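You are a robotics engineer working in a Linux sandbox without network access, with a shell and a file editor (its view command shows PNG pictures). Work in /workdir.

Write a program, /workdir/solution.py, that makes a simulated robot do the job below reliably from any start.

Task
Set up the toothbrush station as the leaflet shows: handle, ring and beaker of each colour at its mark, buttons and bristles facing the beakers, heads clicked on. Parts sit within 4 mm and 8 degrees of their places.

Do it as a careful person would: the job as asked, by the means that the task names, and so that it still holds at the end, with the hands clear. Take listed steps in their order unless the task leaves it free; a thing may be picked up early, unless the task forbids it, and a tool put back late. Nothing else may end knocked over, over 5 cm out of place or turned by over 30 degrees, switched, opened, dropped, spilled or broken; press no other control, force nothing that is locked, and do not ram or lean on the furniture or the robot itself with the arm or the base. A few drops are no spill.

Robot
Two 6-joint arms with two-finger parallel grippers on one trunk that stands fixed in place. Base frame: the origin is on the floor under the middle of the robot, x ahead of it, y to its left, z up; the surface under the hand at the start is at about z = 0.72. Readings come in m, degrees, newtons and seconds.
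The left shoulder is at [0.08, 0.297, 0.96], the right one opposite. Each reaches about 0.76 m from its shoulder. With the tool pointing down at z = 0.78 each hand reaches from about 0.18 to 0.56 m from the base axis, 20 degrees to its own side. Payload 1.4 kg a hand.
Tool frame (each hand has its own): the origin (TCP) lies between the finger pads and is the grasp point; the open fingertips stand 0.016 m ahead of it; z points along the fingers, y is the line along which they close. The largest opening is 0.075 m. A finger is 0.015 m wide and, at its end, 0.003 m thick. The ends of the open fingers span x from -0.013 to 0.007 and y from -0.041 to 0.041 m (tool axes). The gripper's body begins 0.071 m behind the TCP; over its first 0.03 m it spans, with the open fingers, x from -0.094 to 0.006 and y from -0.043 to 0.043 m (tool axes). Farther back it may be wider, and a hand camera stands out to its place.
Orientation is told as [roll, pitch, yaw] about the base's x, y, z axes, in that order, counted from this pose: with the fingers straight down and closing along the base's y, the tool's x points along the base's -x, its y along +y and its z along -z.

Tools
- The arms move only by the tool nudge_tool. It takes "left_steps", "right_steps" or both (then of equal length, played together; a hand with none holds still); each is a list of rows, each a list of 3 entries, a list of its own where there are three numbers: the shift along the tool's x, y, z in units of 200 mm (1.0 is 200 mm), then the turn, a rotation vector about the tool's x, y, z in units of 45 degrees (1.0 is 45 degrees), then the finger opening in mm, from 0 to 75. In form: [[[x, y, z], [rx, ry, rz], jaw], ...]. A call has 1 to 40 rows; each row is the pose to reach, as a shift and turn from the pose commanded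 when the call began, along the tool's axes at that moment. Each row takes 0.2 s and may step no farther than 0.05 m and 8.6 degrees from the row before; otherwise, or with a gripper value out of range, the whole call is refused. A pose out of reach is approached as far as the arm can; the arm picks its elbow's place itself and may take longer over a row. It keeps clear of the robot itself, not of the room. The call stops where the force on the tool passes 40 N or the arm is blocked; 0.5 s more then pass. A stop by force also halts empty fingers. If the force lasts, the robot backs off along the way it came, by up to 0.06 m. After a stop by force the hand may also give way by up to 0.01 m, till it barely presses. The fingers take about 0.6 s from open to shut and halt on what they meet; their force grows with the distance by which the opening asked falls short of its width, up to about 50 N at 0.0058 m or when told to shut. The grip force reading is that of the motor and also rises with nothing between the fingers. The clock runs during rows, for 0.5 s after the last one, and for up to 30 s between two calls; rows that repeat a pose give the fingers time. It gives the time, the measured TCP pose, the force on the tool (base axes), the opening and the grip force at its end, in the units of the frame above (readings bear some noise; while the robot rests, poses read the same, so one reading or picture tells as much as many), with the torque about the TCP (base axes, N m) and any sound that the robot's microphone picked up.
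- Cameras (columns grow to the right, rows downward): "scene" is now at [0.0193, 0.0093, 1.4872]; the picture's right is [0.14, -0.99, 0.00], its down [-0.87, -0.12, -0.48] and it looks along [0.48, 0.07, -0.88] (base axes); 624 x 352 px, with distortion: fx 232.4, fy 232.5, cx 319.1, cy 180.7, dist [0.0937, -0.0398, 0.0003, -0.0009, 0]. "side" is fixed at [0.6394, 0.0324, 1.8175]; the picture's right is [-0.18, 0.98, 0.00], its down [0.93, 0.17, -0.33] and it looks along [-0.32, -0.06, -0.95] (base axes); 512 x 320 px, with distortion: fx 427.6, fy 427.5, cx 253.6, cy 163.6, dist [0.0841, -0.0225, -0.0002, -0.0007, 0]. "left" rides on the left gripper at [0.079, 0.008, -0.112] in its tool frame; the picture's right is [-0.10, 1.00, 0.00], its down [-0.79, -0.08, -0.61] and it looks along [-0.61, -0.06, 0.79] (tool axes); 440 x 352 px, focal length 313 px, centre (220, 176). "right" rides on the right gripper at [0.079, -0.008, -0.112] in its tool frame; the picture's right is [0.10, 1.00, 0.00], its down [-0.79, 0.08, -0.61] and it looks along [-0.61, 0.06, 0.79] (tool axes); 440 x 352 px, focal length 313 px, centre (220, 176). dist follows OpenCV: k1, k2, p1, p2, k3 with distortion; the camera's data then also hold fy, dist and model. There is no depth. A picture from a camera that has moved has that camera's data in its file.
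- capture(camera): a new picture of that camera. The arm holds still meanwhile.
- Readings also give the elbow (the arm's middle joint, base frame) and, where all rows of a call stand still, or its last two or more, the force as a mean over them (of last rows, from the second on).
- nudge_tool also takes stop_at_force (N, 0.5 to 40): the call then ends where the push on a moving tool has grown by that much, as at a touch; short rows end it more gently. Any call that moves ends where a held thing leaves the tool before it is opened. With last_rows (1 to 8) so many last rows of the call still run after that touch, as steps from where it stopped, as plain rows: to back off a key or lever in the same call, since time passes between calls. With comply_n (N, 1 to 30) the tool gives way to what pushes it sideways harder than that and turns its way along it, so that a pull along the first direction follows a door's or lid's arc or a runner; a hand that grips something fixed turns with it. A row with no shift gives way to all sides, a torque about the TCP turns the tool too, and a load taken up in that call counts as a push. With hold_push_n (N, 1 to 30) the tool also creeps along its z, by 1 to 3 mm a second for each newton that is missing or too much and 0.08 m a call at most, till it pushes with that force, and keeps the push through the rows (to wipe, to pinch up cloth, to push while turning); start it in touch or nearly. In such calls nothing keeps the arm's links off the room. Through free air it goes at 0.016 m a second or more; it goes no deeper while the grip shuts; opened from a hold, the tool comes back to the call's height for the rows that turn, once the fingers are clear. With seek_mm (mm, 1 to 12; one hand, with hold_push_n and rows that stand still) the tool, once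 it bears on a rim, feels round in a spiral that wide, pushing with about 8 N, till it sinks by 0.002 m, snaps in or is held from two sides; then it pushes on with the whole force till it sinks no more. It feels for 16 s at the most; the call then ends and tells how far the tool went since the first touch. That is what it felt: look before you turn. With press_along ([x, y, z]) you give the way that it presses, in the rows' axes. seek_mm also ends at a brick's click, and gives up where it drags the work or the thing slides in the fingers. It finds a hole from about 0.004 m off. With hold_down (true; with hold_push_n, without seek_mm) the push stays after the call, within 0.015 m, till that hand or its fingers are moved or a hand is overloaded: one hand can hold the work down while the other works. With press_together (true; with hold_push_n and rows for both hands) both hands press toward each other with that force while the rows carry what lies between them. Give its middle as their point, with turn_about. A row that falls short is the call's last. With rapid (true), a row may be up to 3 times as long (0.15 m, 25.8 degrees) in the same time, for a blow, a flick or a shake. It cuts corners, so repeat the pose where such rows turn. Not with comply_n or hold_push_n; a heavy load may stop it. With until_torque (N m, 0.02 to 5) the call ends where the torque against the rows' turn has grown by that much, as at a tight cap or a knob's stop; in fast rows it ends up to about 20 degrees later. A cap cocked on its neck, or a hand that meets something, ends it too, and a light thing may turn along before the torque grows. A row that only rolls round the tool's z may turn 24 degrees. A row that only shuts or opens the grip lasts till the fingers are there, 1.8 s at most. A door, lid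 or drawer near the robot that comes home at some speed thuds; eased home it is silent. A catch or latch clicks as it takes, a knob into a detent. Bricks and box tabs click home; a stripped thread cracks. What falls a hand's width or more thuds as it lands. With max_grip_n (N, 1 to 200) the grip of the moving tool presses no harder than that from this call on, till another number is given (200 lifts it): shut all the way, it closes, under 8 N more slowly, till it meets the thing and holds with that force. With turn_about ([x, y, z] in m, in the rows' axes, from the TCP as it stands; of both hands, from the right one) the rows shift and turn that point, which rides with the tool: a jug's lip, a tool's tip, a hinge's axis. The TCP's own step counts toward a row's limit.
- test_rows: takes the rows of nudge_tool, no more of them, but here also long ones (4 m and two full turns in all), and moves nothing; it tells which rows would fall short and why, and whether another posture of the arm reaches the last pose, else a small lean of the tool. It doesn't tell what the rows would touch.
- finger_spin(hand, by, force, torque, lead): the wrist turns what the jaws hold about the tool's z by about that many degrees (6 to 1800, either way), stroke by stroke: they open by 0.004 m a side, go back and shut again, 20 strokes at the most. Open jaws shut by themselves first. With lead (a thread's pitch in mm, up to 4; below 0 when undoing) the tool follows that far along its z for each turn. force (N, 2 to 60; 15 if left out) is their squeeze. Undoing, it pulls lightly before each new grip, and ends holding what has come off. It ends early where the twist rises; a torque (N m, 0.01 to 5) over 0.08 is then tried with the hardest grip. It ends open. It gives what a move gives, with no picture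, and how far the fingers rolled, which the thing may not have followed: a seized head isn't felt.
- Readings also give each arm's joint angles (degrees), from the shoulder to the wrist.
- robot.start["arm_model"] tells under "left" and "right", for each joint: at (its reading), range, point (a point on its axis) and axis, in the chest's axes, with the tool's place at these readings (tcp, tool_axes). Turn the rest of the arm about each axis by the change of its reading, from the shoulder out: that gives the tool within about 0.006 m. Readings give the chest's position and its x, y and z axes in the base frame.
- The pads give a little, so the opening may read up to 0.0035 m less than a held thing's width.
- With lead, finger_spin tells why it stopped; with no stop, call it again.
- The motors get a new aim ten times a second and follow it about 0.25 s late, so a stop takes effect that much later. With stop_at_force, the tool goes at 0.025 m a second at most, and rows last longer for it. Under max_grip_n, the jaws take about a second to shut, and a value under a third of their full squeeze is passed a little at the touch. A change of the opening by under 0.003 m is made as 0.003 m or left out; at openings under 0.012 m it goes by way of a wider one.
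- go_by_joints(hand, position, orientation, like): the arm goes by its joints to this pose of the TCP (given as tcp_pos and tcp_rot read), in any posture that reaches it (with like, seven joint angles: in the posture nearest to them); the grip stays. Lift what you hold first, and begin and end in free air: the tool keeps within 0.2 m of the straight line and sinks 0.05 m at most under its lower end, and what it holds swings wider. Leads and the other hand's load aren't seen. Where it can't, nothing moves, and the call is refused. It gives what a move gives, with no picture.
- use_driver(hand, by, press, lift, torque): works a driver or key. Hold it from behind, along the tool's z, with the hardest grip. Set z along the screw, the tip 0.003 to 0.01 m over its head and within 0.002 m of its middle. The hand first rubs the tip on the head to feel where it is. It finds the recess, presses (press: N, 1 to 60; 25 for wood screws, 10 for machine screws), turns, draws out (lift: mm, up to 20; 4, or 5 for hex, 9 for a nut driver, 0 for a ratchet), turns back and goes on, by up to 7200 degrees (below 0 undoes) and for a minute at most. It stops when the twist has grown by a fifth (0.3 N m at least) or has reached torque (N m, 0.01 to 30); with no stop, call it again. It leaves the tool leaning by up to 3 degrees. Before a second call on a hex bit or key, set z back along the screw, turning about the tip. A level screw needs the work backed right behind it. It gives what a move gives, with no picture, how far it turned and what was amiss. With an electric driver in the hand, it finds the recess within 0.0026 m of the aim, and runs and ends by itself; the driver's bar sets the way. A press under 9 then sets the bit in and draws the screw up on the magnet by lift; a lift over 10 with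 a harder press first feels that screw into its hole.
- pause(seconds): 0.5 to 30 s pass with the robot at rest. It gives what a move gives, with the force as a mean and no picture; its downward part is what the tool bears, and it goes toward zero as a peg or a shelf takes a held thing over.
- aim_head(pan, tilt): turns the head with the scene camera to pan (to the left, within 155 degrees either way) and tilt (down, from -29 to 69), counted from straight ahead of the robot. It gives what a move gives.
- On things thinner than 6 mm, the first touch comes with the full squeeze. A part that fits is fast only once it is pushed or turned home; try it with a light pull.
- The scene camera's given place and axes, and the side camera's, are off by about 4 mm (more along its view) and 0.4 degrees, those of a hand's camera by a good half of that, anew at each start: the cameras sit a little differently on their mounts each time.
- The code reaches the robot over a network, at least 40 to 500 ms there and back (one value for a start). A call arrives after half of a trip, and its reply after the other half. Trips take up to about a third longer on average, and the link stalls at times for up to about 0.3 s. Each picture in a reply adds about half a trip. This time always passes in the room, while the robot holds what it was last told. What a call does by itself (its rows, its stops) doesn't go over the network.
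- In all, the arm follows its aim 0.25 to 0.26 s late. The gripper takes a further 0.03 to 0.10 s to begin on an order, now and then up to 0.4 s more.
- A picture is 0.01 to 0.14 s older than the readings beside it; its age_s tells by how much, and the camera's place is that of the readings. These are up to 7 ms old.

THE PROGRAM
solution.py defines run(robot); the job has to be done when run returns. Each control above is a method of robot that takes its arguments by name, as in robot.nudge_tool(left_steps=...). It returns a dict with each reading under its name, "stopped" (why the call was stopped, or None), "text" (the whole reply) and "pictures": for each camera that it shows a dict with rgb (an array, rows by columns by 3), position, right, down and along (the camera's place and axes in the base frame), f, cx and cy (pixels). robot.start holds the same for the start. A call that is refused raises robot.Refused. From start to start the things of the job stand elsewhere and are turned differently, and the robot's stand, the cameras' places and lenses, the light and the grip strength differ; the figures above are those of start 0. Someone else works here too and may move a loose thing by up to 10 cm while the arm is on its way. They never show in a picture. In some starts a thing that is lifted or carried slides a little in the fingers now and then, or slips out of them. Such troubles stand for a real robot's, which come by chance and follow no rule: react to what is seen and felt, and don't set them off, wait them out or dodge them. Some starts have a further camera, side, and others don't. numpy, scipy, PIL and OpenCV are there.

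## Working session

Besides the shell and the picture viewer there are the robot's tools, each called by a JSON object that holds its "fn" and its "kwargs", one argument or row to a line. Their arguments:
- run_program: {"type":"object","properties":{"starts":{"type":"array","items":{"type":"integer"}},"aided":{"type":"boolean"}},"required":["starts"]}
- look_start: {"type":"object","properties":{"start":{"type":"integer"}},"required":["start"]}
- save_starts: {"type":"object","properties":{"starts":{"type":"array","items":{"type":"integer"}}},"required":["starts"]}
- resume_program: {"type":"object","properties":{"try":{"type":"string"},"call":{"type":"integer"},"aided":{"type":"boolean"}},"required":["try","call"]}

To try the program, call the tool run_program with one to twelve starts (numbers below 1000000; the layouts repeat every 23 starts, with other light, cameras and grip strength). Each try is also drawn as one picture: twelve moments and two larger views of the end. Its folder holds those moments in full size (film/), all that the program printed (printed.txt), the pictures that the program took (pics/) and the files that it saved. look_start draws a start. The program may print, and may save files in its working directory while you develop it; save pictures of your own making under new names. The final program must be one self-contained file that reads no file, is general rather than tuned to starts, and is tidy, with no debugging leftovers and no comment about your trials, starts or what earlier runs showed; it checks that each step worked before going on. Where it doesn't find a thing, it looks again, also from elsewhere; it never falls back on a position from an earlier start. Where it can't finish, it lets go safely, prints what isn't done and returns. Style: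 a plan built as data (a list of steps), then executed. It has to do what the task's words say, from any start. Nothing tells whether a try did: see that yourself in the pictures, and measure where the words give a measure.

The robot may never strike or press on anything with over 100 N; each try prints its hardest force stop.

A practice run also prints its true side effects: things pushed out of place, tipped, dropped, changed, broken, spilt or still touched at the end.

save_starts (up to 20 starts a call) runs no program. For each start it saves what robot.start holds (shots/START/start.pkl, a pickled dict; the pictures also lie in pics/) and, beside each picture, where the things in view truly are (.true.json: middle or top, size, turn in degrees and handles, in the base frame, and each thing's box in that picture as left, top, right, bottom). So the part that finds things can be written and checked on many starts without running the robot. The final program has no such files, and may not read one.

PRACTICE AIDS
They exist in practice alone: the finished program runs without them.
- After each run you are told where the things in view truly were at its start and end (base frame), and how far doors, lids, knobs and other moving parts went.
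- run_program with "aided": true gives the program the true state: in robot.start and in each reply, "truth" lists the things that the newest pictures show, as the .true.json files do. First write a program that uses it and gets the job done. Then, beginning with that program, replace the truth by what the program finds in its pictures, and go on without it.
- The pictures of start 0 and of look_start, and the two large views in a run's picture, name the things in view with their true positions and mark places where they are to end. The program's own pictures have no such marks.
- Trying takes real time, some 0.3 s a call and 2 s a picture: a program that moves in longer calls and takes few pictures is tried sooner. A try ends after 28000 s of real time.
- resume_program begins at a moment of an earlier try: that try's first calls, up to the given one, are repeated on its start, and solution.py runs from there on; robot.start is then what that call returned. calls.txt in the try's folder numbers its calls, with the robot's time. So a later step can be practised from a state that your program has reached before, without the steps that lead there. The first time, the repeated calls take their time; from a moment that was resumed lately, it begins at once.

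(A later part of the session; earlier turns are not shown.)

{"fn": "run_program", "kwargs": {
  "starts": [1036,1037,1038,1039,1040,1041,1042,1043,1044,1045,1046,1047]
}}

```text
start 1036: the program ran to its end; ended at 1708 s after 779 calls; force stops 0; side effects: none; picture: runs/054_start1036/film.png
truly, at the start (base frame, m): toothbrush station base middle [0.38, -0.003, 0.737], turned -121.0 degrees; blue brush handle middle [0.466, 0.283, 0.796], turned -88.0 degrees; blue marker ring middle [0.246, 0.348, 0.729], turned -158.0 degrees; pink brush handle middle [0.462, 0.407, 0.796], turned -88.0 degrees; pink marker ring middle [0.276, 0.236, 0.729], turned 62.0 degrees; green brush handle middle [0.468, 0.221, 0.796], turned -88.0 degrees; green marker ring middle [0.306, 0.377, 0.729], turned 146.0 degrees; yellow brush handle middle [0.464, 0.345, 0.796], turned -88.0 degrees; yellow marker ring middle [0.326, 0.269, 0.729], turned 9.0 degrees; blue rinsing beaker middle [0.39, -0.371, 0.764], turned -86.0 degrees; pink rinsing beaker middle [0.287, -0.268, 0.764], turned -86.0 degrees; green rinsing beaker middle [0.382, -0.262, 0.764], turned -86.0 degrees; yellow rinsing beaker middle [0.295, -0.378, 0.764], turned -86.0 degrees; mint toothpaste dispenser middle [0.484, -0.385, 0.779], turned -86.0 degrees; sand timer middle [0.479, -0.31, 0.766], turned -86.0 degrees; orange toothpaste dispenser middle [0.474, -0.236, 0.779], turned -86.0 degrees
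truly, at the end (base frame, m): toothbrush station base middle [0.378, -0.004, 0.737], turned -90.0 degrees; blue brush handle middle [0.418, 0.107, 0.801], turned -90.0 degrees; blue marker ring middle [0.417, 0.107, 0.85], turned -79.0 degrees; pink brush handle middle [0.418, 0.033, 0.801], turned -90.0 degrees; pink marker ring middle [0.418, 0.033, 0.85], turned -12.0 degrees; green brush handle middle [0.418, -0.041, 0.801], turned -89.0 degrees; yellow brush handle middle [0.418, -0.115, 0.801], turned -91.0 degrees; yellow marker ring middle [0.418, -0.115, 0.85], turned -52.0 degrees; blue rinsing beaker middle [0.35, 0.108, 0.769], turned -86.0 degrees; pink rinsing beaker middle [0.35, 0.033, 0.769], turned -126.0 degrees; green rinsing beaker middle [0.351, -0.04, 0.769], turned -127.0 degrees; yellow rinsing beaker middle [0.351, -0.114, 0.769], turned -107.0 degrees; mint toothpaste dispenser middle [0.418, 0.071, 0.784], turned -105.0 degrees; sand timer middle [0.418, -0.003, 0.771], turned -36.0 degrees; orange toothpaste dispenser middle [0.418, -0.077, 0.784], turned -64.0 degrees; brush head middle [0.415, -0.115, 0.889], turned -91.0 degrees

start 1037: the program ran to its end; ended at 1586 s after 678 calls; force stops 0; side effects: none; picture: runs/054_start1037/film.png
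truly, at the start (base frame, m): toothbrush station base middle [0.36, -0.054, 0.737], turned -42.0 degrees; blue brush handle middle [0.47, 0.234, 0.796], turned -90.0 degrees; blue marker ring middle [0.336, 0.33, 0.729], turned -155.0 degrees; pink brush handle middle [0.47, 0.358, 0.796], turned -90.0 degrees; pink marker ring middle [0.277, 0.197, 0.729], turned 61.0 degrees; green brush handle middle [0.47, 0.172, 0.796], turned -90.0 degrees; green marker ring middle [0.311, 0.377, 0.729], turned -143.0 degrees; yellow brush handle middle [0.47, 0.296, 0.796], turned -90.0 degrees; yellow marker ring middle [0.34, 0.268, 0.729], turned -12.0 degrees; blue rinsing beaker middle [0.385, -0.42, 0.764], turned -90.0 degrees; pink rinsing beaker middle [0.29, -0.31, 0.764], turned -90.0 degrees; green rinsing beaker middle [0.385, -0.31, 0.764], turned -90.0 degrees; yellow rinsing beaker middle [0.29, -0.42, 0.764], turned -90.0 degrees; mint toothpaste dispenser middle [0.478, -0.44, 0.779], turned -90.0 degrees; sand timer middle [0.478, -0.365, 0.766], turned -90.0 degrees; orange toothpaste dispenser middle [0.478, -0.29, 0.779], turned -90.0 degrees
truly, at the end (base frame, m): toothbrush station base middle [0.384, -0.05, 0.737], turned -90.0 degrees; blue brush handle middle [0.425, 0.061, 0.801], turned -90.0 degrees; blue marker ring middle [0.425, 0.06, 0.85], turned 155.0 degrees; pink brush handle middle [0.424, -0.013, 0.801], turned -90.0 degrees; pink marker ring middle [0.423, -0.013, 0.85], turned 9.0 degrees; green brush handle middle [0.423, -0.087, 0.801], turned -90.0 degrees; green marker ring middle [0.423, -0.087, 0.85], turned 123.0 degrees; yellow brush handle middle [0.424, -0.162, 0.801], turned -90.0 degrees; yellow marker ring middle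 [0.424, -0.162, 0.85], turned -62.0 degrees; blue rinsing beaker middle [0.357, 0.061, 0.769], turned -79.0 degrees; pink rinsing beaker middle [0.357, -0.012, 0.769], turned -110.0 degrees; green rinsing beaker middle [0.356, -0.087, 0.769], turned -131.0 degrees; yellow rinsing beaker middle [0.356, -0.161, 0.769], turned -99.0 degrees; mint toothpaste dispenser middle [0.425, 0.024, 0.784], turned -102.0 degrees; sand timer middle [0.424, -0.05, 0.771], turned -42.0 degrees; orange toothpaste dispenser middle [0.424, -0.124, 0.784], turned -58.0 degrees

start 1038: the program ran to its end; ended at 1684 s after 741 calls; force stops 0; side effects: none; picture: runs/054_start1038/film.png
truly, at the start (base frame, m): toothbrush station base middle [0.532, 0.045, 0.737], turned 61.0 degrees; blue brush handle middle [0.62, 0.334, 0.796], turned -90.0 degrees; blue marker ring middle [0.4, 0.42, 0.729], turned 125.0 degrees; pink brush handle middle [0.62, 0.458, 0.796], turned -90.0 degrees; pink marker ring middle [0.483, 0.262, 0.729], turned -115.0 degrees; green brush handle middle [0.62, 0.272, 0.796], turned -90.0 degrees; green marker ring middle [0.491, 0.45, 0.729], turned 93.0 degrees; yellow brush handle middle [0.62, 0.396, 0.796], turned -90.0 degrees; yellow marker ring middle [0.411, 0.328, 0.729], turned -18.0 degrees; blue rinsing beaker middle [0.526, -0.319, 0.764], turned -92.0 degrees; pink rinsing beaker middle [0.434, -0.206, 0.764], turned -92.0 degrees; green rinsing beaker middle [0.529, -0.209, 0.764], turned -92.0 degrees; yellow rinsing beaker middle [0.431, -0.316, 0.764], turned -92.0 degrees; mint toothpaste dispenser middle [0.619, -0.341, 0.779], turned -92.0 degrees; sand timer middle [0.621, -0.267, 0.766], turned -92.0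 degrees; orange toothpaste dispenser middle [0.623, -0.192, 0.779], turned -92.0 degrees
truly, at the end (base frame, m): toothbrush station base middle [0.454, 0.048, 0.737], turned -90.0 degrees; blue brush handle middle [0.494, 0.159, 0.801], turned -90.0 degrees; pink brush handle middle [0.494, 0.085, 0.801], turned -90.0 degrees; pink marker ring middle [0.494, 0.085, 0.85], turned -132.0 degrees; green brush handle middle [0.493, 0.011, 0.801], turned -90.0 degrees; green marker ring middle [0.493, 0.012, 0.85], turned 70.0 degrees; yellow brush handle middle [0.493, -0.063, 0.801], turned -90.0 degrees; yellow marker ring middle [0.493, -0.063, 0.85], turned -23.0 degrees; blue rinsing beaker middle [0.427, 0.16, 0.769], turned -102.0 degrees; pink rinsing beaker middle [0.426, 0.086, 0.769], turned -78.0 degrees; green rinsing beaker middle [0.425, 0.011, 0.769], turned -71.0 degrees; yellow rinsing beaker middle [0.426, -0.062, 0.769], turned -54.0 degrees; mint toothpaste dispenser middle [0.494, 0.123, 0.784], turned -103.0 degrees; sand timer middle [0.494, 0.049, 0.771], turned -144.0 degrees; orange toothpaste dispenser middle [0.494, -0.025, 0.784], turned -70.0 degrees; brush head middle [0.491, -0.063, 0.889], turned -90.0 degrees

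start 1039: the program ran to its end; ended at 1734 s after 717 calls; force stops 0; side effects: none; picture: runs/054_start1039/film.png
truly, at the start (base frame, m): toothbrush station base middle [0.41, -0.101, 0.737], turned -139.0 degrees; blue brush handle middle [0.52, 0.184, 0.796], turned -90.0 degrees; blue marker ring middle [0.312, 0.245, 0.729], turned -132.0 degrees; pink brush handle middle [0.52, 0.308, 0.796], turned -90.0 degrees; pink marker ring middle [0.32, 0.125, 0.729], turned -172.0 degrees; green brush handle middle [0.52, 0.122, 0.796], turned -90.0 degrees; green marker ring middle [0.316, 0.309, 0.729], turned -55.0 degrees; yellow brush handle middle [0.52, 0.246, 0.796], turned -90.0 degrees; yellow marker ring middle [0.358, 0.158, 0.729], turned -54.0 degrees; blue rinsing beaker middle [0.435, -0.47, 0.764], turned -90.0 degrees; pink rinsing beaker middle [0.34, -0.36, 0.764], turned -90.0 degrees; green rinsing beaker middle [0.435, -0.36, 0.764], turned -90.0 degrees; yellow rinsing beaker middle [0.34, -0.47, 0.764], turned -90.0 degrees; mint toothpaste dispenser middle [0.528, -0.49, 0.779], turned -90.0 degrees; sand timer middle [0.528, -0.415, 0.766], turned -90.0 degrees; orange toothpaste dispenser middle [0.528, -0.34, 0.779], turned -90.0 degrees
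truly, at the end (base frame, m): toothbrush station base middle [0.365, -0.08, 0.737], turned -94.0 degrees; blue brush handle middle [0.413, 0.028, 0.801], turned -94.0 degrees; pink brush handle middle [0.407, -0.046, 0.801], turned -94.0 degrees; green brush handle middle [0.402, -0.12, 0.801], turned -94.0 degrees; green marker ring middle [0.402, -0.12, 0.85], turned -35.0 degrees; yellow brush handle middle [0.397, -0.193, 0.801], turned -94.0 degrees; yellow marker ring middle [0.397, -0.194, 0.85], turned -110.0 degrees; blue rinsing beaker middle [0.346, 0.033, 0.769], turned -73.0 degrees; pink rinsing beaker middle [0.341, -0.04, 0.769], turned -105.0 degrees; green rinsing beaker middle [0.336, -0.114, 0.769], turned -54.0 degrees; yellow rinsing beaker middle [0.33, -0.188, 0.769], turned -24.0 degrees; mint toothpaste dispenser middle [0.411, -0.008, 0.784], turned -104.0 degrees; sand timer middle [0.406, -0.082, 0.771], turned -34.0 degrees; orange toothpaste dispenser middle [0.4, -0.156, 0.784], turned -73.0 degrees; brush head middle [0.405, -0.046, 0.889], turned -94.0 degrees; brush head middle [0.41, 0.028, 0.889], turned -95.0 degrees

start 1040: the program ran to its end; ended at 1681 s after 775 calls; force stops 0; side effects: none; picture: runs/054_start1040/film.png
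truly, at the start (base frame, m): toothbrush station base middle [0.541, 0.043, 0.737], turned -86.0 degrees; blue brush handle middle [0.57, 0.334, 0.796], turned -90.0 degrees; blue marker ring middle [0.438, 0.372, 0.729], turned 5.0 degrees; pink brush handle middle [0.57, 0.458, 0.796], turned -90.0 degrees; pink marker ring middle [0.416, 0.263, 0.729], turned -54.0 degrees; green brush handle middle [0.57, 0.272, 0.796], turned -90.0 degrees; green marker ring middle [0.367, 0.466, 0.729], turned 47.0 degrees; yellow brush handle middle [0.57, 0.396, 0.796], turned -90.0 degrees; yellow marker ring middle [0.364, 0.315, 0.729], turned 95.0 degrees; blue rinsing beaker middle [0.483, -0.319, 0.764], turned -88.0 degrees; pink rinsing beaker middle [0.384, -0.213, 0.764], turned -88.0 degrees; green rinsing beaker middle [0.479, -0.209, 0.764], turned -88.0 degrees; yellow rinsing beaker middle [0.388, -0.323, 0.764], turned -88.0 degrees; mint toothpaste dispenser middle [0.577, -0.336, 0.779], turned -88.0 degrees; sand timer middle [0.574, -0.261, 0.766], turned -88.0 degrees; orange toothpaste dispenser middle [0.571, -0.186, 0.779], turned -88.0 degrees
truly, at the end (base frame, m): toothbrush station base middle [0.46, 0.052, 0.737], turned -89.0 degrees; blue brush handle middle [0.497, 0.164, 0.801], turned -89.0 degrees; blue marker ring middle [0.496, 0.164, 0.85], turned -27.0 degrees; pink brush handle middle [0.498, 0.09, 0.801], turned -89.0 degrees; green brush handle middle [0.5, 0.015, 0.801], turned -89.0 degrees; yellow brush handle middle [0.502, -0.058, 0.801], turned -89.0 degrees; yellow marker ring middle [0.502, -0.058, 0.85], turned 136.0 degrees; blue rinsing beaker middle [0.429, 0.162, 0.769], turned -107.0 degrees; pink rinsing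 beaker middle [0.431, 0.087, 0.769], turned -126.0 degrees; green rinsing beaker middle [0.432, 0.014, 0.769], turned -47.0 degrees; yellow rinsing beaker middle [0.435, -0.059, 0.769], turned -76.0 degrees; mint toothpaste dispenser middle [0.498, 0.127, 0.784], turned -104.0 degrees; sand timer middle [0.5, 0.053, 0.771], turned -134.0 degrees; orange toothpaste dispenser middle [0.502, -0.021, 0.784], turned -69.0 degrees; brush head middle [0.5, -0.058, 0.889], turned -89.0 degrees; brush head middle [0.498, 0.015, 0.889], turned -88.0 degrees

start 1041: the program ran to its end; ended at 1857 s after 757 calls; force stops 0; side effects: none; picture: runs/054_start1041/film.png
truly, at the start (base frame, m): toothbrush station base middle [0.483, -0.061, 0.737], turned 75.0 degrees; blue brush handle middle [0.563, 0.237, 0.796], turned -92.0 degrees; blue marker ring middle [0.365, 0.325, 0.729], turned 59.0 degrees; pink marker ring middle [0.364, 0.195, 0.729], turned -15.0 degrees; green brush handle middle [0.561, 0.175, 0.796], turned -92.0 degrees; green marker ring middle [0.349, 0.393, 0.729], turned -70.0 degrees; yellow brush handle middle [0.565, 0.299, 0.796], turned -92.0 degrees; yellow marker ring middle [0.416, 0.251, 0.729], turned -138.0 degrees; blue rinsing beaker middle [0.474, -0.422, 0.764], turned -90.0 degrees; pink rinsing beaker middle [0.378, -0.313, 0.764], turned -90.0 degrees; green rinsing beaker middle [0.473, -0.312, 0.764], turned -90.0 degrees; yellow rinsing beaker middle [0.379, -0.423, 0.764], turned -90.0 degrees; mint toothpaste dispenser middle [0.567, -0.442, 0.779], turned -90.0 degrees; sand timer middle [0.566, -0.367, 0.766], turned -90.0 degrees; orange toothpaste dispenser middle [0.566, -0.292, 0.779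], turned -90.0 degrees; brush head middle [0.47, 0.364, 0.76], turned -92.0 degrees
truly, at the end (base frame, m): toothbrush station base middle [0.399, -0.038, 0.737], turned -90.0 degrees; blue brush handle middle [0.439, 0.073, 0.801], turned -90.0 degrees; blue marker ring middle [0.439, 0.073, 0.85], turned 67.0 degrees; pink brush handle middle [0.439, -0.002, 0.801], turned -90.0 degrees; pink marker ring middle [0.438, -0.002, 0.85], turned -21.0 degrees; green brush handle middle [0.439, -0.075, 0.801], turned -90.0 degrees; yellow brush handle middle [0.439, -0.149, 0.801], turned -90.0 degrees; yellow marker ring middle [0.439, -0.149, 0.85], turned -159.0 degrees; blue rinsing beaker middle [0.373, 0.073, 0.769], turned -109.0 degrees; pink rinsing beaker middle [0.372, 0.0, 0.769], turned -109.0 degrees; green rinsing beaker middle [0.371, -0.076, 0.769], turned -69.0 degrees; yellow rinsing beaker middle [0.372, -0.149, 0.769], turned -49.0 degrees; mint toothpaste dispenser middle [0.44, 0.036, 0.784], turned -100.0 degrees; sand timer middle [0.44, -0.038, 0.771], turned -44.0 degrees; orange toothpaste dispenser middle [0.438, -0.112, 0.784], turned -73.0 degrees; brush head middle [0.437, -0.075, 0.889], turned -85.0 degrees

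start 1042: the program ran to its end; ended at 2071 s after 806 calls; force stops 0; side effects: none; picture: runs/054_start1042/film.png
truly, at the start (base frame, m): toothbrush station base middle [0.522, 0.01, 0.737], turned 94.0 degrees; blue brush handle middle [0.57, 0.284, 0.796], turned -90.0 degrees; blue marker ring middle [0.435, 0.332, 0.729], turned 178.0 degrees; pink brush handle middle [0.57, 0.408, 0.796], turned -90.0 degrees; pink marker ring middle [0.36, 0.242, 0.729], turned 95.0 degrees; green brush handle middle [0.57, 0.222, 0.796], turned -90.0 degrees; green marker ring middle [0.355, 0.396, 0.729], turned 22.0 degrees; yellow brush handle middle [0.57, 0.346, 0.796], turned -90.0 degrees; yellow marker ring middle [0.347, 0.305, 0.729], turned 166.0 degrees; blue rinsing beaker middle [0.475, -0.368, 0.764], turned -90.0 degrees; pink rinsing beaker middle [0.38, -0.258, 0.764], turned -90.0 degrees; green rinsing beaker middle [0.475, -0.258, 0.764], turned -90.0 degrees; yellow rinsing beaker middle [0.38, -0.368, 0.764], turned -90.0 degrees; mint toothpaste dispenser middle [0.568, -0.388, 0.779], turned -90.0 degrees; sand timer middle [0.568, -0.313, 0.766], turned -90.0 degrees; orange toothpaste dispenser middle [0.567, -0.238, 0.779], turned -90.0 degrees
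truly, at the end (base frame, m): toothbrush station base middle [0.45, 0.002, 0.737], turned -89.0 degrees; blue brush handle middle [0.488, 0.114, 0.801], turned -89.0 degrees; blue marker ring middle [0.488, 0.114, 0.85], turned 178.0 degrees; pink brush handle middle [0.489, 0.04, 0.801], turned -89.0 degrees; pink marker ring middle [0.489, 0.04, 0.85], turned 97.0 degrees; green brush handle middle [0.49, -0.034, 0.801], turned -89.0 degrees; green marker ring middle [0.49, -0.034, 0.85], turned 3.0 degrees; yellow brush handle middle [0.492, -0.108, 0.801], turned -89.0 degrees; yellow marker ring middle [0.492, -0.108, 0.85], turned 119.0 degrees; blue rinsing beaker middle [0.42, 0.112, 0.769], turned -109.0 degrees; pink rinsing beaker middle [0.422, 0.039, 0.769], turned -109.0 degrees; green rinsing beaker middle [0.423, -0.036, 0.769], turned -70.0 degrees; yellow rinsing beaker middle [0.425, -0.108, 0.769], turned -78.0 degrees; mint toothpaste dispenser middle [0.489, 0.078, 0.784], turned -100.0 degrees; sand timer middle [0.491, 0.003, 0.771], turned -139.0 degrees; orange toothpaste dispenser middle [0.491, -0.071, 0.784], turned -70.0 degrees

start 1043: the program ran to its end; ended at 1818 s after 747 calls; force stops 0; side effects: none; picture: runs/054_start1043/film.png
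truly, at the start (base frame, m): toothbrush station base middle [0.514, 0.111, 0.737], turned -91.0 degrees; blue brush handle middle [0.62, 0.384, 0.796], turned -90.0 degrees; blue marker ring middle [0.486, 0.467, 0.729], turned 70.0 degrees; pink brush handle middle [0.62, 0.508, 0.796], turned -90.0 degrees; pink marker ring middle [0.44, 0.322, 0.729], turned -90.0 degrees; green brush handle middle [0.62, 0.322, 0.796], turned -90.0 degrees; green marker ring middle [0.484, 0.503, 0.729], turned -11.0 degrees; yellow brush handle middle [0.62, 0.446, 0.796], turned -90.0 degrees; yellow marker ring middle [0.424, 0.362, 0.729], turned 102.0 degrees; blue rinsing beaker middle [0.533, -0.27, 0.764], turned -87.0 degrees; pink rinsing beaker middle [0.433, -0.164, 0.764], turned -87.0 degrees; green rinsing beaker middle [0.528, -0.16, 0.764], turned -87.0 degrees; yellow rinsing beaker middle [0.438, -0.274, 0.764], turned -87.0 degrees; mint toothpaste dispenser middle [0.627, -0.286, 0.779], turned -87.0 degrees; sand timer middle [0.623, -0.211, 0.766], turned -87.0 degrees; orange toothpaste dispenser middle [0.62, -0.136, 0.779], turned -87.0 degrees
truly, at the end (base frame, m): toothbrush station base middle [0.461, 0.112, 0.737], turned -89.0 degrees; blue brush handle middle [0.499, 0.224, 0.801], turned -89.0 degrees; blue marker ring middle [0.499, 0.224, 0.85], turned 111.0 degrees; pink brush handle middle [0.5, 0.15, 0.801], turned -90.0 degrees; pink marker ring middle [0.5, 0.149, 0.85], turned -103.0 degrees; green brush handle middle [0.501, 0.076, 0.801], turned -89.0 degrees; green marker ring middle [0.501, 0.076, 0.85], turned -17.0 degrees; yellow brush handle middle [0.502, 0.002, 0.801], turned -89.0 degrees; yellow marker ring middle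 [0.502, 0.002, 0.85], turned 104.0 degrees; blue rinsing beaker middle [0.432, 0.222, 0.769], turned -75.0 degrees; pink rinsing beaker middle [0.432, 0.148, 0.769], turned -48.0 degrees; green rinsing beaker middle [0.433, 0.075, 0.769], turned -48.0 degrees; yellow rinsing beaker middle [0.435, 0.001, 0.769], turned -68.0 degrees; mint toothpaste dispenser middle [0.5, 0.187, 0.784], turned -107.0 degrees; sand timer middle [0.501, 0.113, 0.771], turned -135.0 degrees; orange toothpaste dispenser middle [0.502, 0.039, 0.784], turned -70.0 degrees

start 1044: the program ran to its end; ended at 1995 s after 892 calls; force stops 0; side effects: none; picture: runs/054_start1044/film.png
truly, at the start (base frame, m): toothbrush station base middle [0.505, 0.104, 0.737], turned -100.0 degrees; blue brush handle middle [0.62, 0.384, 0.796], turned -90.0 degrees; blue marker ring middle [0.44, 0.446, 0.729], turned -90.0 degrees; pink brush handle middle [0.62, 0.508, 0.796], turned -90.0 degrees; pink marker ring middle [0.402, 0.349, 0.729], turned -89.0 degrees; green brush handle middle [0.62, 0.322, 0.796], turned -90.0 degrees; green marker ring middle [0.483, 0.485, 0.729], turned 25.0 degrees; yellow brush handle middle [0.62, 0.446, 0.796], turned -90.0 degrees; yellow marker ring middle [0.468, 0.401, 0.729], turned -70.0 degrees; blue rinsing beaker middle [0.535, -0.27, 0.764], turned -90.0 degrees; pink rinsing beaker middle [0.44, -0.16, 0.764], turned -90.0 degrees; green rinsing beaker middle [0.535, -0.16, 0.764], turned -90.0 degrees; yellow rinsing beaker middle [0.44, -0.27, 0.764], turned -90.0 degrees; mint toothpaste dispenser middle [0.628, -0.29, 0.779], turned -90.0 degrees; sand timer middle [0.628, -0.215, 0.766], turned -90.0 degrees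; orange toothpaste dispenser middle [0.628, -0.14, 0.779], turned -90.0 degrees
truly, at the end (base frame, m): toothbrush station base middle [0.456, 0.108, 0.737], turned -90.0 degrees; blue brush handle middle [0.496, 0.219, 0.801], turned -90.0 degrees; blue marker ring middle [0.495, 0.22, 0.85], turned -86.0 degrees; pink brush handle middle [0.496, 0.145, 0.801], turned -90.0 degrees; green brush handle middle [0.496, 0.071, 0.801], turned -90.0 degrees; yellow brush handle middle [0.496, -0.003, 0.801], turned -90.0 degrees; yellow marker ring middle [0.497, -0.003, 0.85], turned -68.0 degrees; blue rinsing beaker middle [0.428, 0.22, 0.769], turned -68.0 degrees; pink rinsing beaker middle [0.429, 0.146, 0.769], turned -69.0 degrees; green rinsing beaker middle [0.428, 0.07, 0.769], turned -74.0 degrees; yellow rinsing beaker middle [0.43, -0.002, 0.769], turned 12.0 degrees; mint toothpaste dispenser middle [0.497, 0.183, 0.784], turned -132.0 degrees; sand timer middle [0.497, 0.109, 0.771], turned -136.0 degrees; orange toothpaste dispenser middle [0.497, 0.035, 0.784], turned -70.0 degrees; brush head middle [0.494, -0.003, 0.889], turned -89.0 degrees; brush head middle [0.494, 0.071, 0.889], turned -90.0 degrees

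start 1045: the program ran to its end; ended at 1823 s after 856 calls; force stops 0; side effects: none; picture: runs/054_start1045/film.png
truly, at the start (base frame, m): toothbrush station base middle [0.438, 0.1, 0.737], turned -80.0 degrees; blue brush handle middle [0.52, 0.384, 0.796], turned -90.0 degrees; blue marker ring middle [0.328, 0.454, 0.729], turned -70.0 degrees; pink brush handle middle [0.52, 0.508, 0.796], turned -90.0 degrees; pink marker ring middle [0.297, 0.357, 0.729], turned 162.0 degrees; green brush handle middle [0.52, 0.322, 0.796], turned -90.0 degrees; green marker ring middle [0.313, 0.521, 0.729], turned -14.0 degrees; yellow brush handle middle [0.52, 0.446, 0.796], turned -90.0 degrees; yellow marker ring middle [0.382, 0.431, 0.729], turned -158.0 degrees; blue rinsing beaker middle [0.435, -0.27, 0.764], turned -90.0 degrees; pink rinsing beaker middle [0.34, -0.16, 0.764], turned -90.0 degrees; green rinsing beaker middle [0.435, -0.16, 0.764], turned -90.0 degrees; yellow rinsing beaker middle [0.34, -0.27, 0.764], turned -90.0 degrees; mint toothpaste dispenser middle [0.528, -0.29, 0.779], turned -90.0 degrees; sand timer middle [0.528, -0.215, 0.766], turned -90.0 degrees; orange toothpaste dispenser middle [0.528, -0.14, 0.779], turned -90.0 degrees
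truly, at the end (base frame, m): toothbrush station base middle [0.438, 0.1, 0.737], turned -80.0 degrees; blue brush handle middle [0.458, 0.216, 0.801], turned -80.0 degrees; blue marker ring middle [0.458, 0.217, 0.85], turned -42.0 degrees; pink brush handle middle [0.471, 0.143, 0.801], turned -80.0 degrees; pink marker ring middle [0.47, 0.143, 0.85], turned 168.0 degrees; green brush handle middle [0.483, 0.071, 0.801], turned -80.0 degrees; green marker ring middle [0.483, 0.071, 0.85], turned -103.0 degrees; yellow brush handle middle [0.496, -0.002, 0.801], turned -80.0 degrees; yellow marker ring middle [0.496, -0.003, 0.85], turned -147.0 degrees; blue rinsing beaker middle [0.391, 0.205, 0.769], turned -89.0 degrees; pink rinsing beaker middle [0.405, 0.131, 0.769], turned -19.0 degrees; green rinsing beaker middle [0.417, 0.059, 0.769], turned -40.0 degrees; yellow rinsing beaker middle [0.429, -0.015, 0.769], turned -168.0 degrees; mint toothpaste dispenser middle [0.465, 0.181, 0.784], turned -89.0 degrees; sand timer middle [0.478, 0.108, 0.771], turned -131.0 degrees; orange toothpaste dispenser middle [0.49, 0.034, 0.784], turned -62.0 degrees

start 1046: the program ran to its end; ended at 1617 s after 696 calls; force stops 0; side effects: none; picture: runs/054_start1046/film.png
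truly, at the start (base frame, m): toothbrush station base middle [0.379, 0.076, 0.737], turned -173.0 degrees; blue brush handle middle [0.469, 0.374, 0.796], turned -90.0 degrees; blue marker ring middle [0.255, 0.443, 0.729], turned 149.0 degrees; pink brush handle middle [0.47, 0.498, 0.796], turned -90.0 degrees; pink marker ring middle [0.284, 0.348, 0.729], turned -81.0 degrees; green brush handle middle [0.469, 0.312, 0.796], turned -90.0 degrees; green marker ring middle [0.248, 0.512, 0.729], turned -145.0 degrees; yellow brush handle middle [0.47, 0.436, 0.796], turned -90.0 degrees; yellow marker ring middle [0.331, 0.396, 0.729], turned 49.0 degrees; blue rinsing beaker middle [0.378, -0.267, 0.764], turned -90.0 degrees; pink rinsing beaker middle [0.284, -0.157, 0.764], turned -90.0 degrees; green rinsing beaker middle [0.379, -0.157, 0.764], turned -90.0 degrees; yellow rinsing beaker middle [0.283, -0.267, 0.764], turned -90.0 degrees; mint toothpaste dispenser middle [0.471, -0.288, 0.779], turned -90.0 degrees; sand timer middle [0.471, -0.213, 0.766], turned -90.0 degrees; orange toothpaste dispenser middle [0.472, -0.138, 0.779], turned -90.0 degrees
truly, at the end (base frame, m): toothbrush station base middle [0.394, 0.096, 0.737], turned -90.0 degrees; blue brush handle middle [0.434, 0.207, 0.801], turned -90.0 degrees; blue marker ring middle [0.434, 0.207, 0.85], turned 159.0 degrees; pink brush handle middle [0.434, 0.133, 0.801], turned -90.0 degrees; pink marker ring middle [0.434, 0.133, 0.85], turned -167.0 degrees; green brush handle middle [0.434, 0.059, 0.801], turned -90.0 degrees; green marker ring middle [0.434, 0.06, 0.85], turned -159.0 degrees; yellow brush handle middle [0.434, -0.015, 0.801], turned -90.0 degrees; yellow marker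 ring middle [0.434, -0.015, 0.85], turned 70.0 degrees; blue rinsing beaker middle [0.367, 0.207, 0.769], turned -150.0 degrees; pink rinsing beaker middle [0.367, 0.134, 0.769], turned -160.0 degrees; green rinsing beaker middle [0.365, 0.058, 0.769], turned -70.0 degrees; yellow rinsing beaker middle [0.367, -0.015, 0.769], turned -121.0 degrees; mint toothpaste dispenser middle [0.435, 0.171, 0.784], turned -120.0 degrees; sand timer middle [0.435, 0.097, 0.771], turned -140.0 degrees; orange toothpaste dispenser middle [0.435, 0.023, 0.784], turned -69.0 degrees

start 1047: the program ran to its end; ended at 1572 s after 704 calls; force stops 0; side effects: none; picture: runs/054_start1047/film.png
truly, at the start (base frame, m): toothbrush station base middle [0.545, 0.096, 0.737], turned -103.0 degrees; blue brush handle middle [0.62, 0.384, 0.796], turned -90.0 degrees; blue marker ring middle [0.417, 0.423, 0.729], turned -81.0 degrees; pink brush handle middle [0.62, 0.508, 0.796], turned -90.0 degrees; pink marker ring middle [0.432, 0.34, 0.729], turned -100.0 degrees; green brush handle middle [0.62, 0.322, 0.796], turned -90.0 degrees; green marker ring middle [0.447, 0.477, 0.729], turned 101.0 degrees; yellow brush handle middle [0.62, 0.446, 0.796], turned -90.0 degrees; yellow marker ring middle [0.461, 0.402, 0.729], turned 162.0 degrees; blue rinsing beaker middle [0.535, -0.27, 0.764], turned -90.0 degrees; pink rinsing beaker middle [0.44, -0.16, 0.764], turned -90.0 degrees; green rinsing beaker middle [0.535, -0.16, 0.764], turned -90.0 degrees; yellow rinsing beaker middle [0.44, -0.27, 0.764], turned -90.0 degrees; mint toothpaste dispenser middle [0.628, -0.29, 0.779], turned -90.0 degrees; sand timer middle [0.628, -0.215, 0.766],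 turned -90.0 degrees; orange toothpaste dispenser middle [0.628, -0.14, 0.779], turned -90.0 degrees
truly, at the end (base frame, m): toothbrush station base middle [0.451, 0.096, 0.737], turned -89.0 degrees; blue brush handle middle [0.489, 0.207, 0.801], turned -89.0 degrees; blue marker ring middle [0.489, 0.207, 0.85], turned -78.0 degrees; pink brush handle middle [0.491, 0.133, 0.801], turned -89.0 degrees; pink marker ring middle [0.491, 0.133, 0.85], turned -178.0 degrees; green brush handle middle [0.492, 0.059, 0.801], turned -89.0 degrees; green marker ring middle [0.492, 0.059, 0.85], turned 112.0 degrees; yellow brush handle middle [0.493, -0.015, 0.801], turned -89.0 degrees; yellow marker ring middle [0.493, -0.015, 0.85], turned 159.0 degrees; blue rinsing beaker middle [0.422, 0.207, 0.769], turned -78.0 degrees; pink rinsing beaker middle [0.423, 0.132, 0.769], turned -48.0 degrees; green rinsing beaker middle [0.425, 0.057, 0.769], turned -70.0 degrees; yellow rinsing beaker middle [0.426, -0.016, 0.769], turned -47.0 degrees; mint toothpaste dispenser middle [0.491, 0.171, 0.784], turned -105.0 degrees; sand timer middle [0.492, 0.097, 0.771], turned -138.0 degrees; orange toothpaste dispenser middle [0.493, 0.023, 0.784], turned -71.0 degrees
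```

```bash
cd /workdir; cmp solution.py final_v4.py && echo same; cat runs/054*/printed.txt | head; rm -f v/a.png; timeout 25 python3 - <<'EOF'
import cv2,glob,numpy as np
rows=[]
for d in sorted(glob.glob('runs/054*')):
    fs=sorted(glob.glob(d+'/pics/*_right.png'),key=lambda f:int(f.split('/')[-1].split('_')[0]))
    ls=sorted(glob.glob(d+'/pics/*_left.png'),key=lambda f:int(f.split('/')[-1].split('_')[0]))
    ims=[]
    for f in (fs[-1],ls[-1]):
        ims.append(np.ascontiguousarray(cv2.imread(f)[::-1,::-1]))
    im=np.hstack(ims); cv2.putText(im,d[-4:],(5,22),0,.8,(0,255,255),2); rows.append(cv2.resize(im,(660,264)))
cv2.imwrite('v/a.png',np.vstack([np.hstack(rows[i:i+3]) for i in range(0,12,3)]))
EOF
ls runs/054_start1036/film
```

```text
same
00_0s.png
01_47s.png
02_90s.png
03_158s.png
04_268s.png
05_382s.png
06_592s.png
07_774s.png
08_958s.png
09_1190s.png
10_1399s.png
11_1708s.png
```

View /workdir/v/a.png

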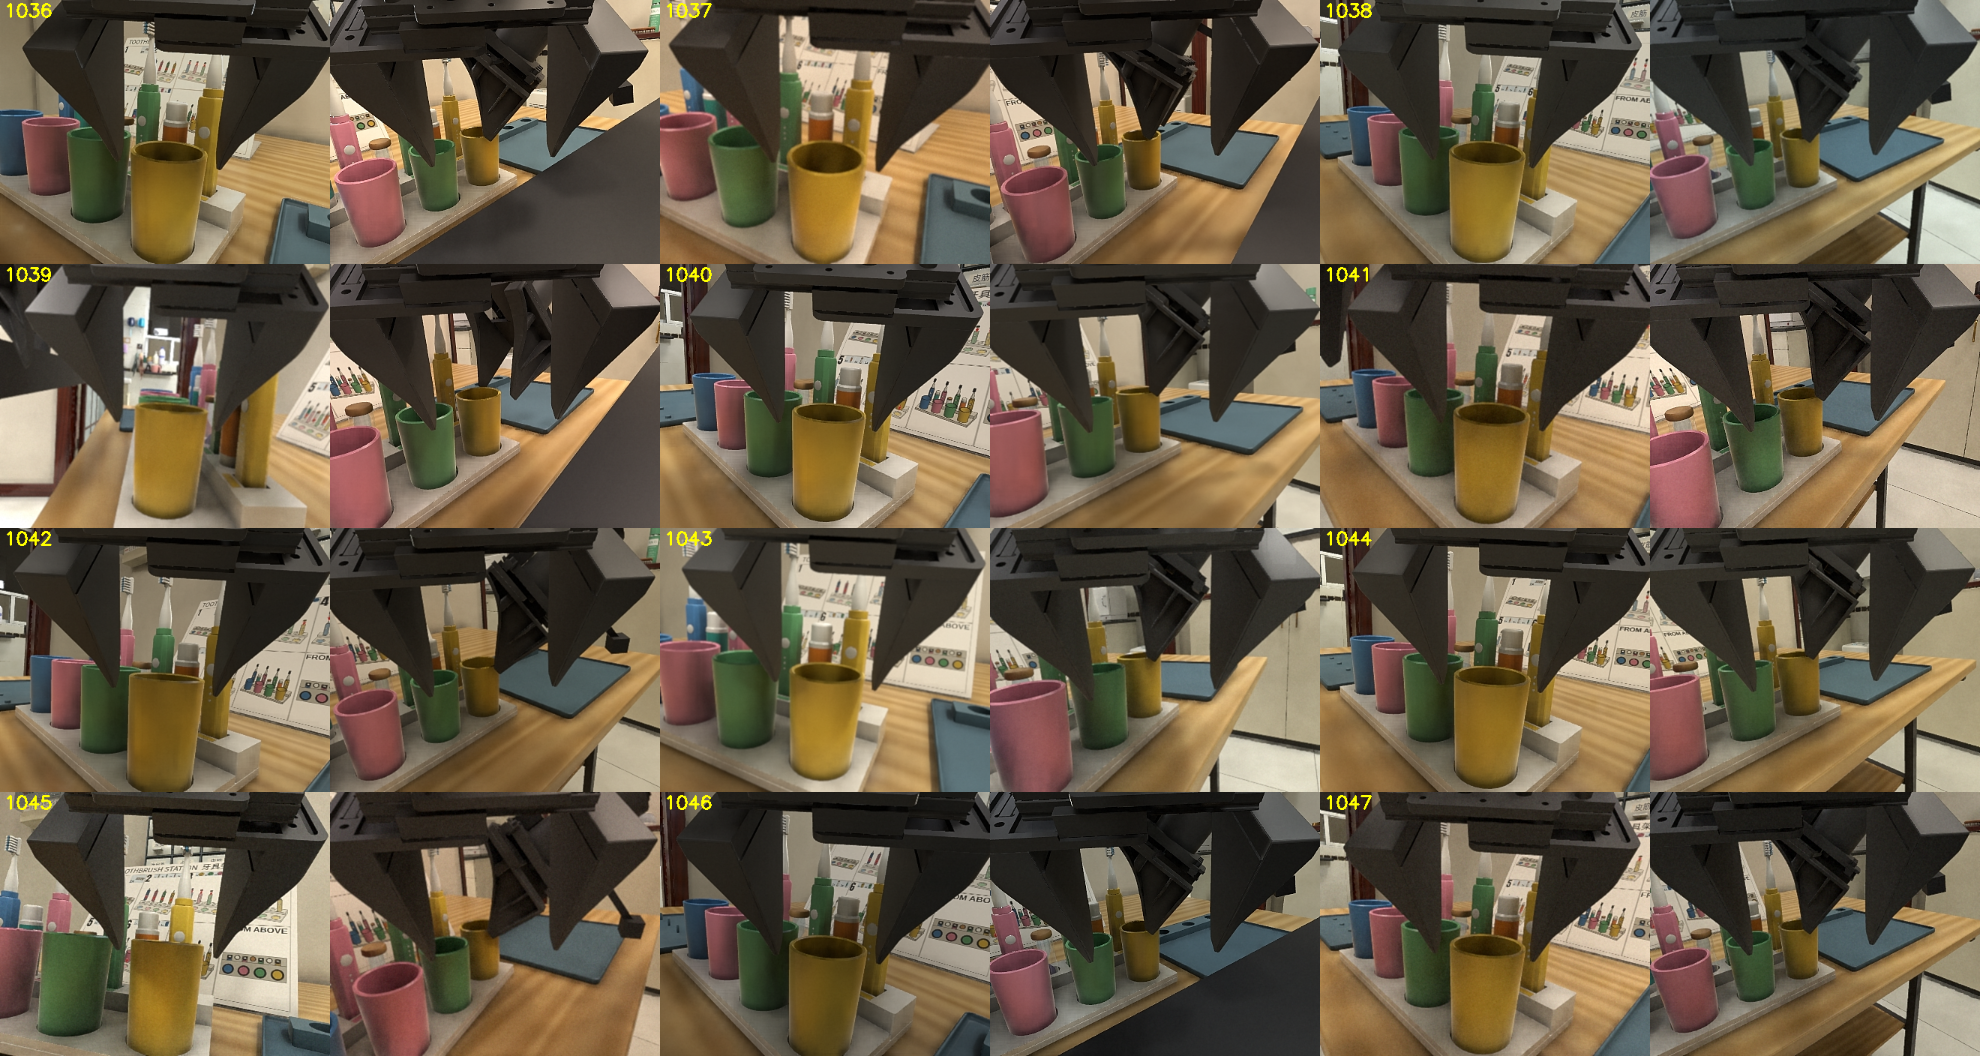

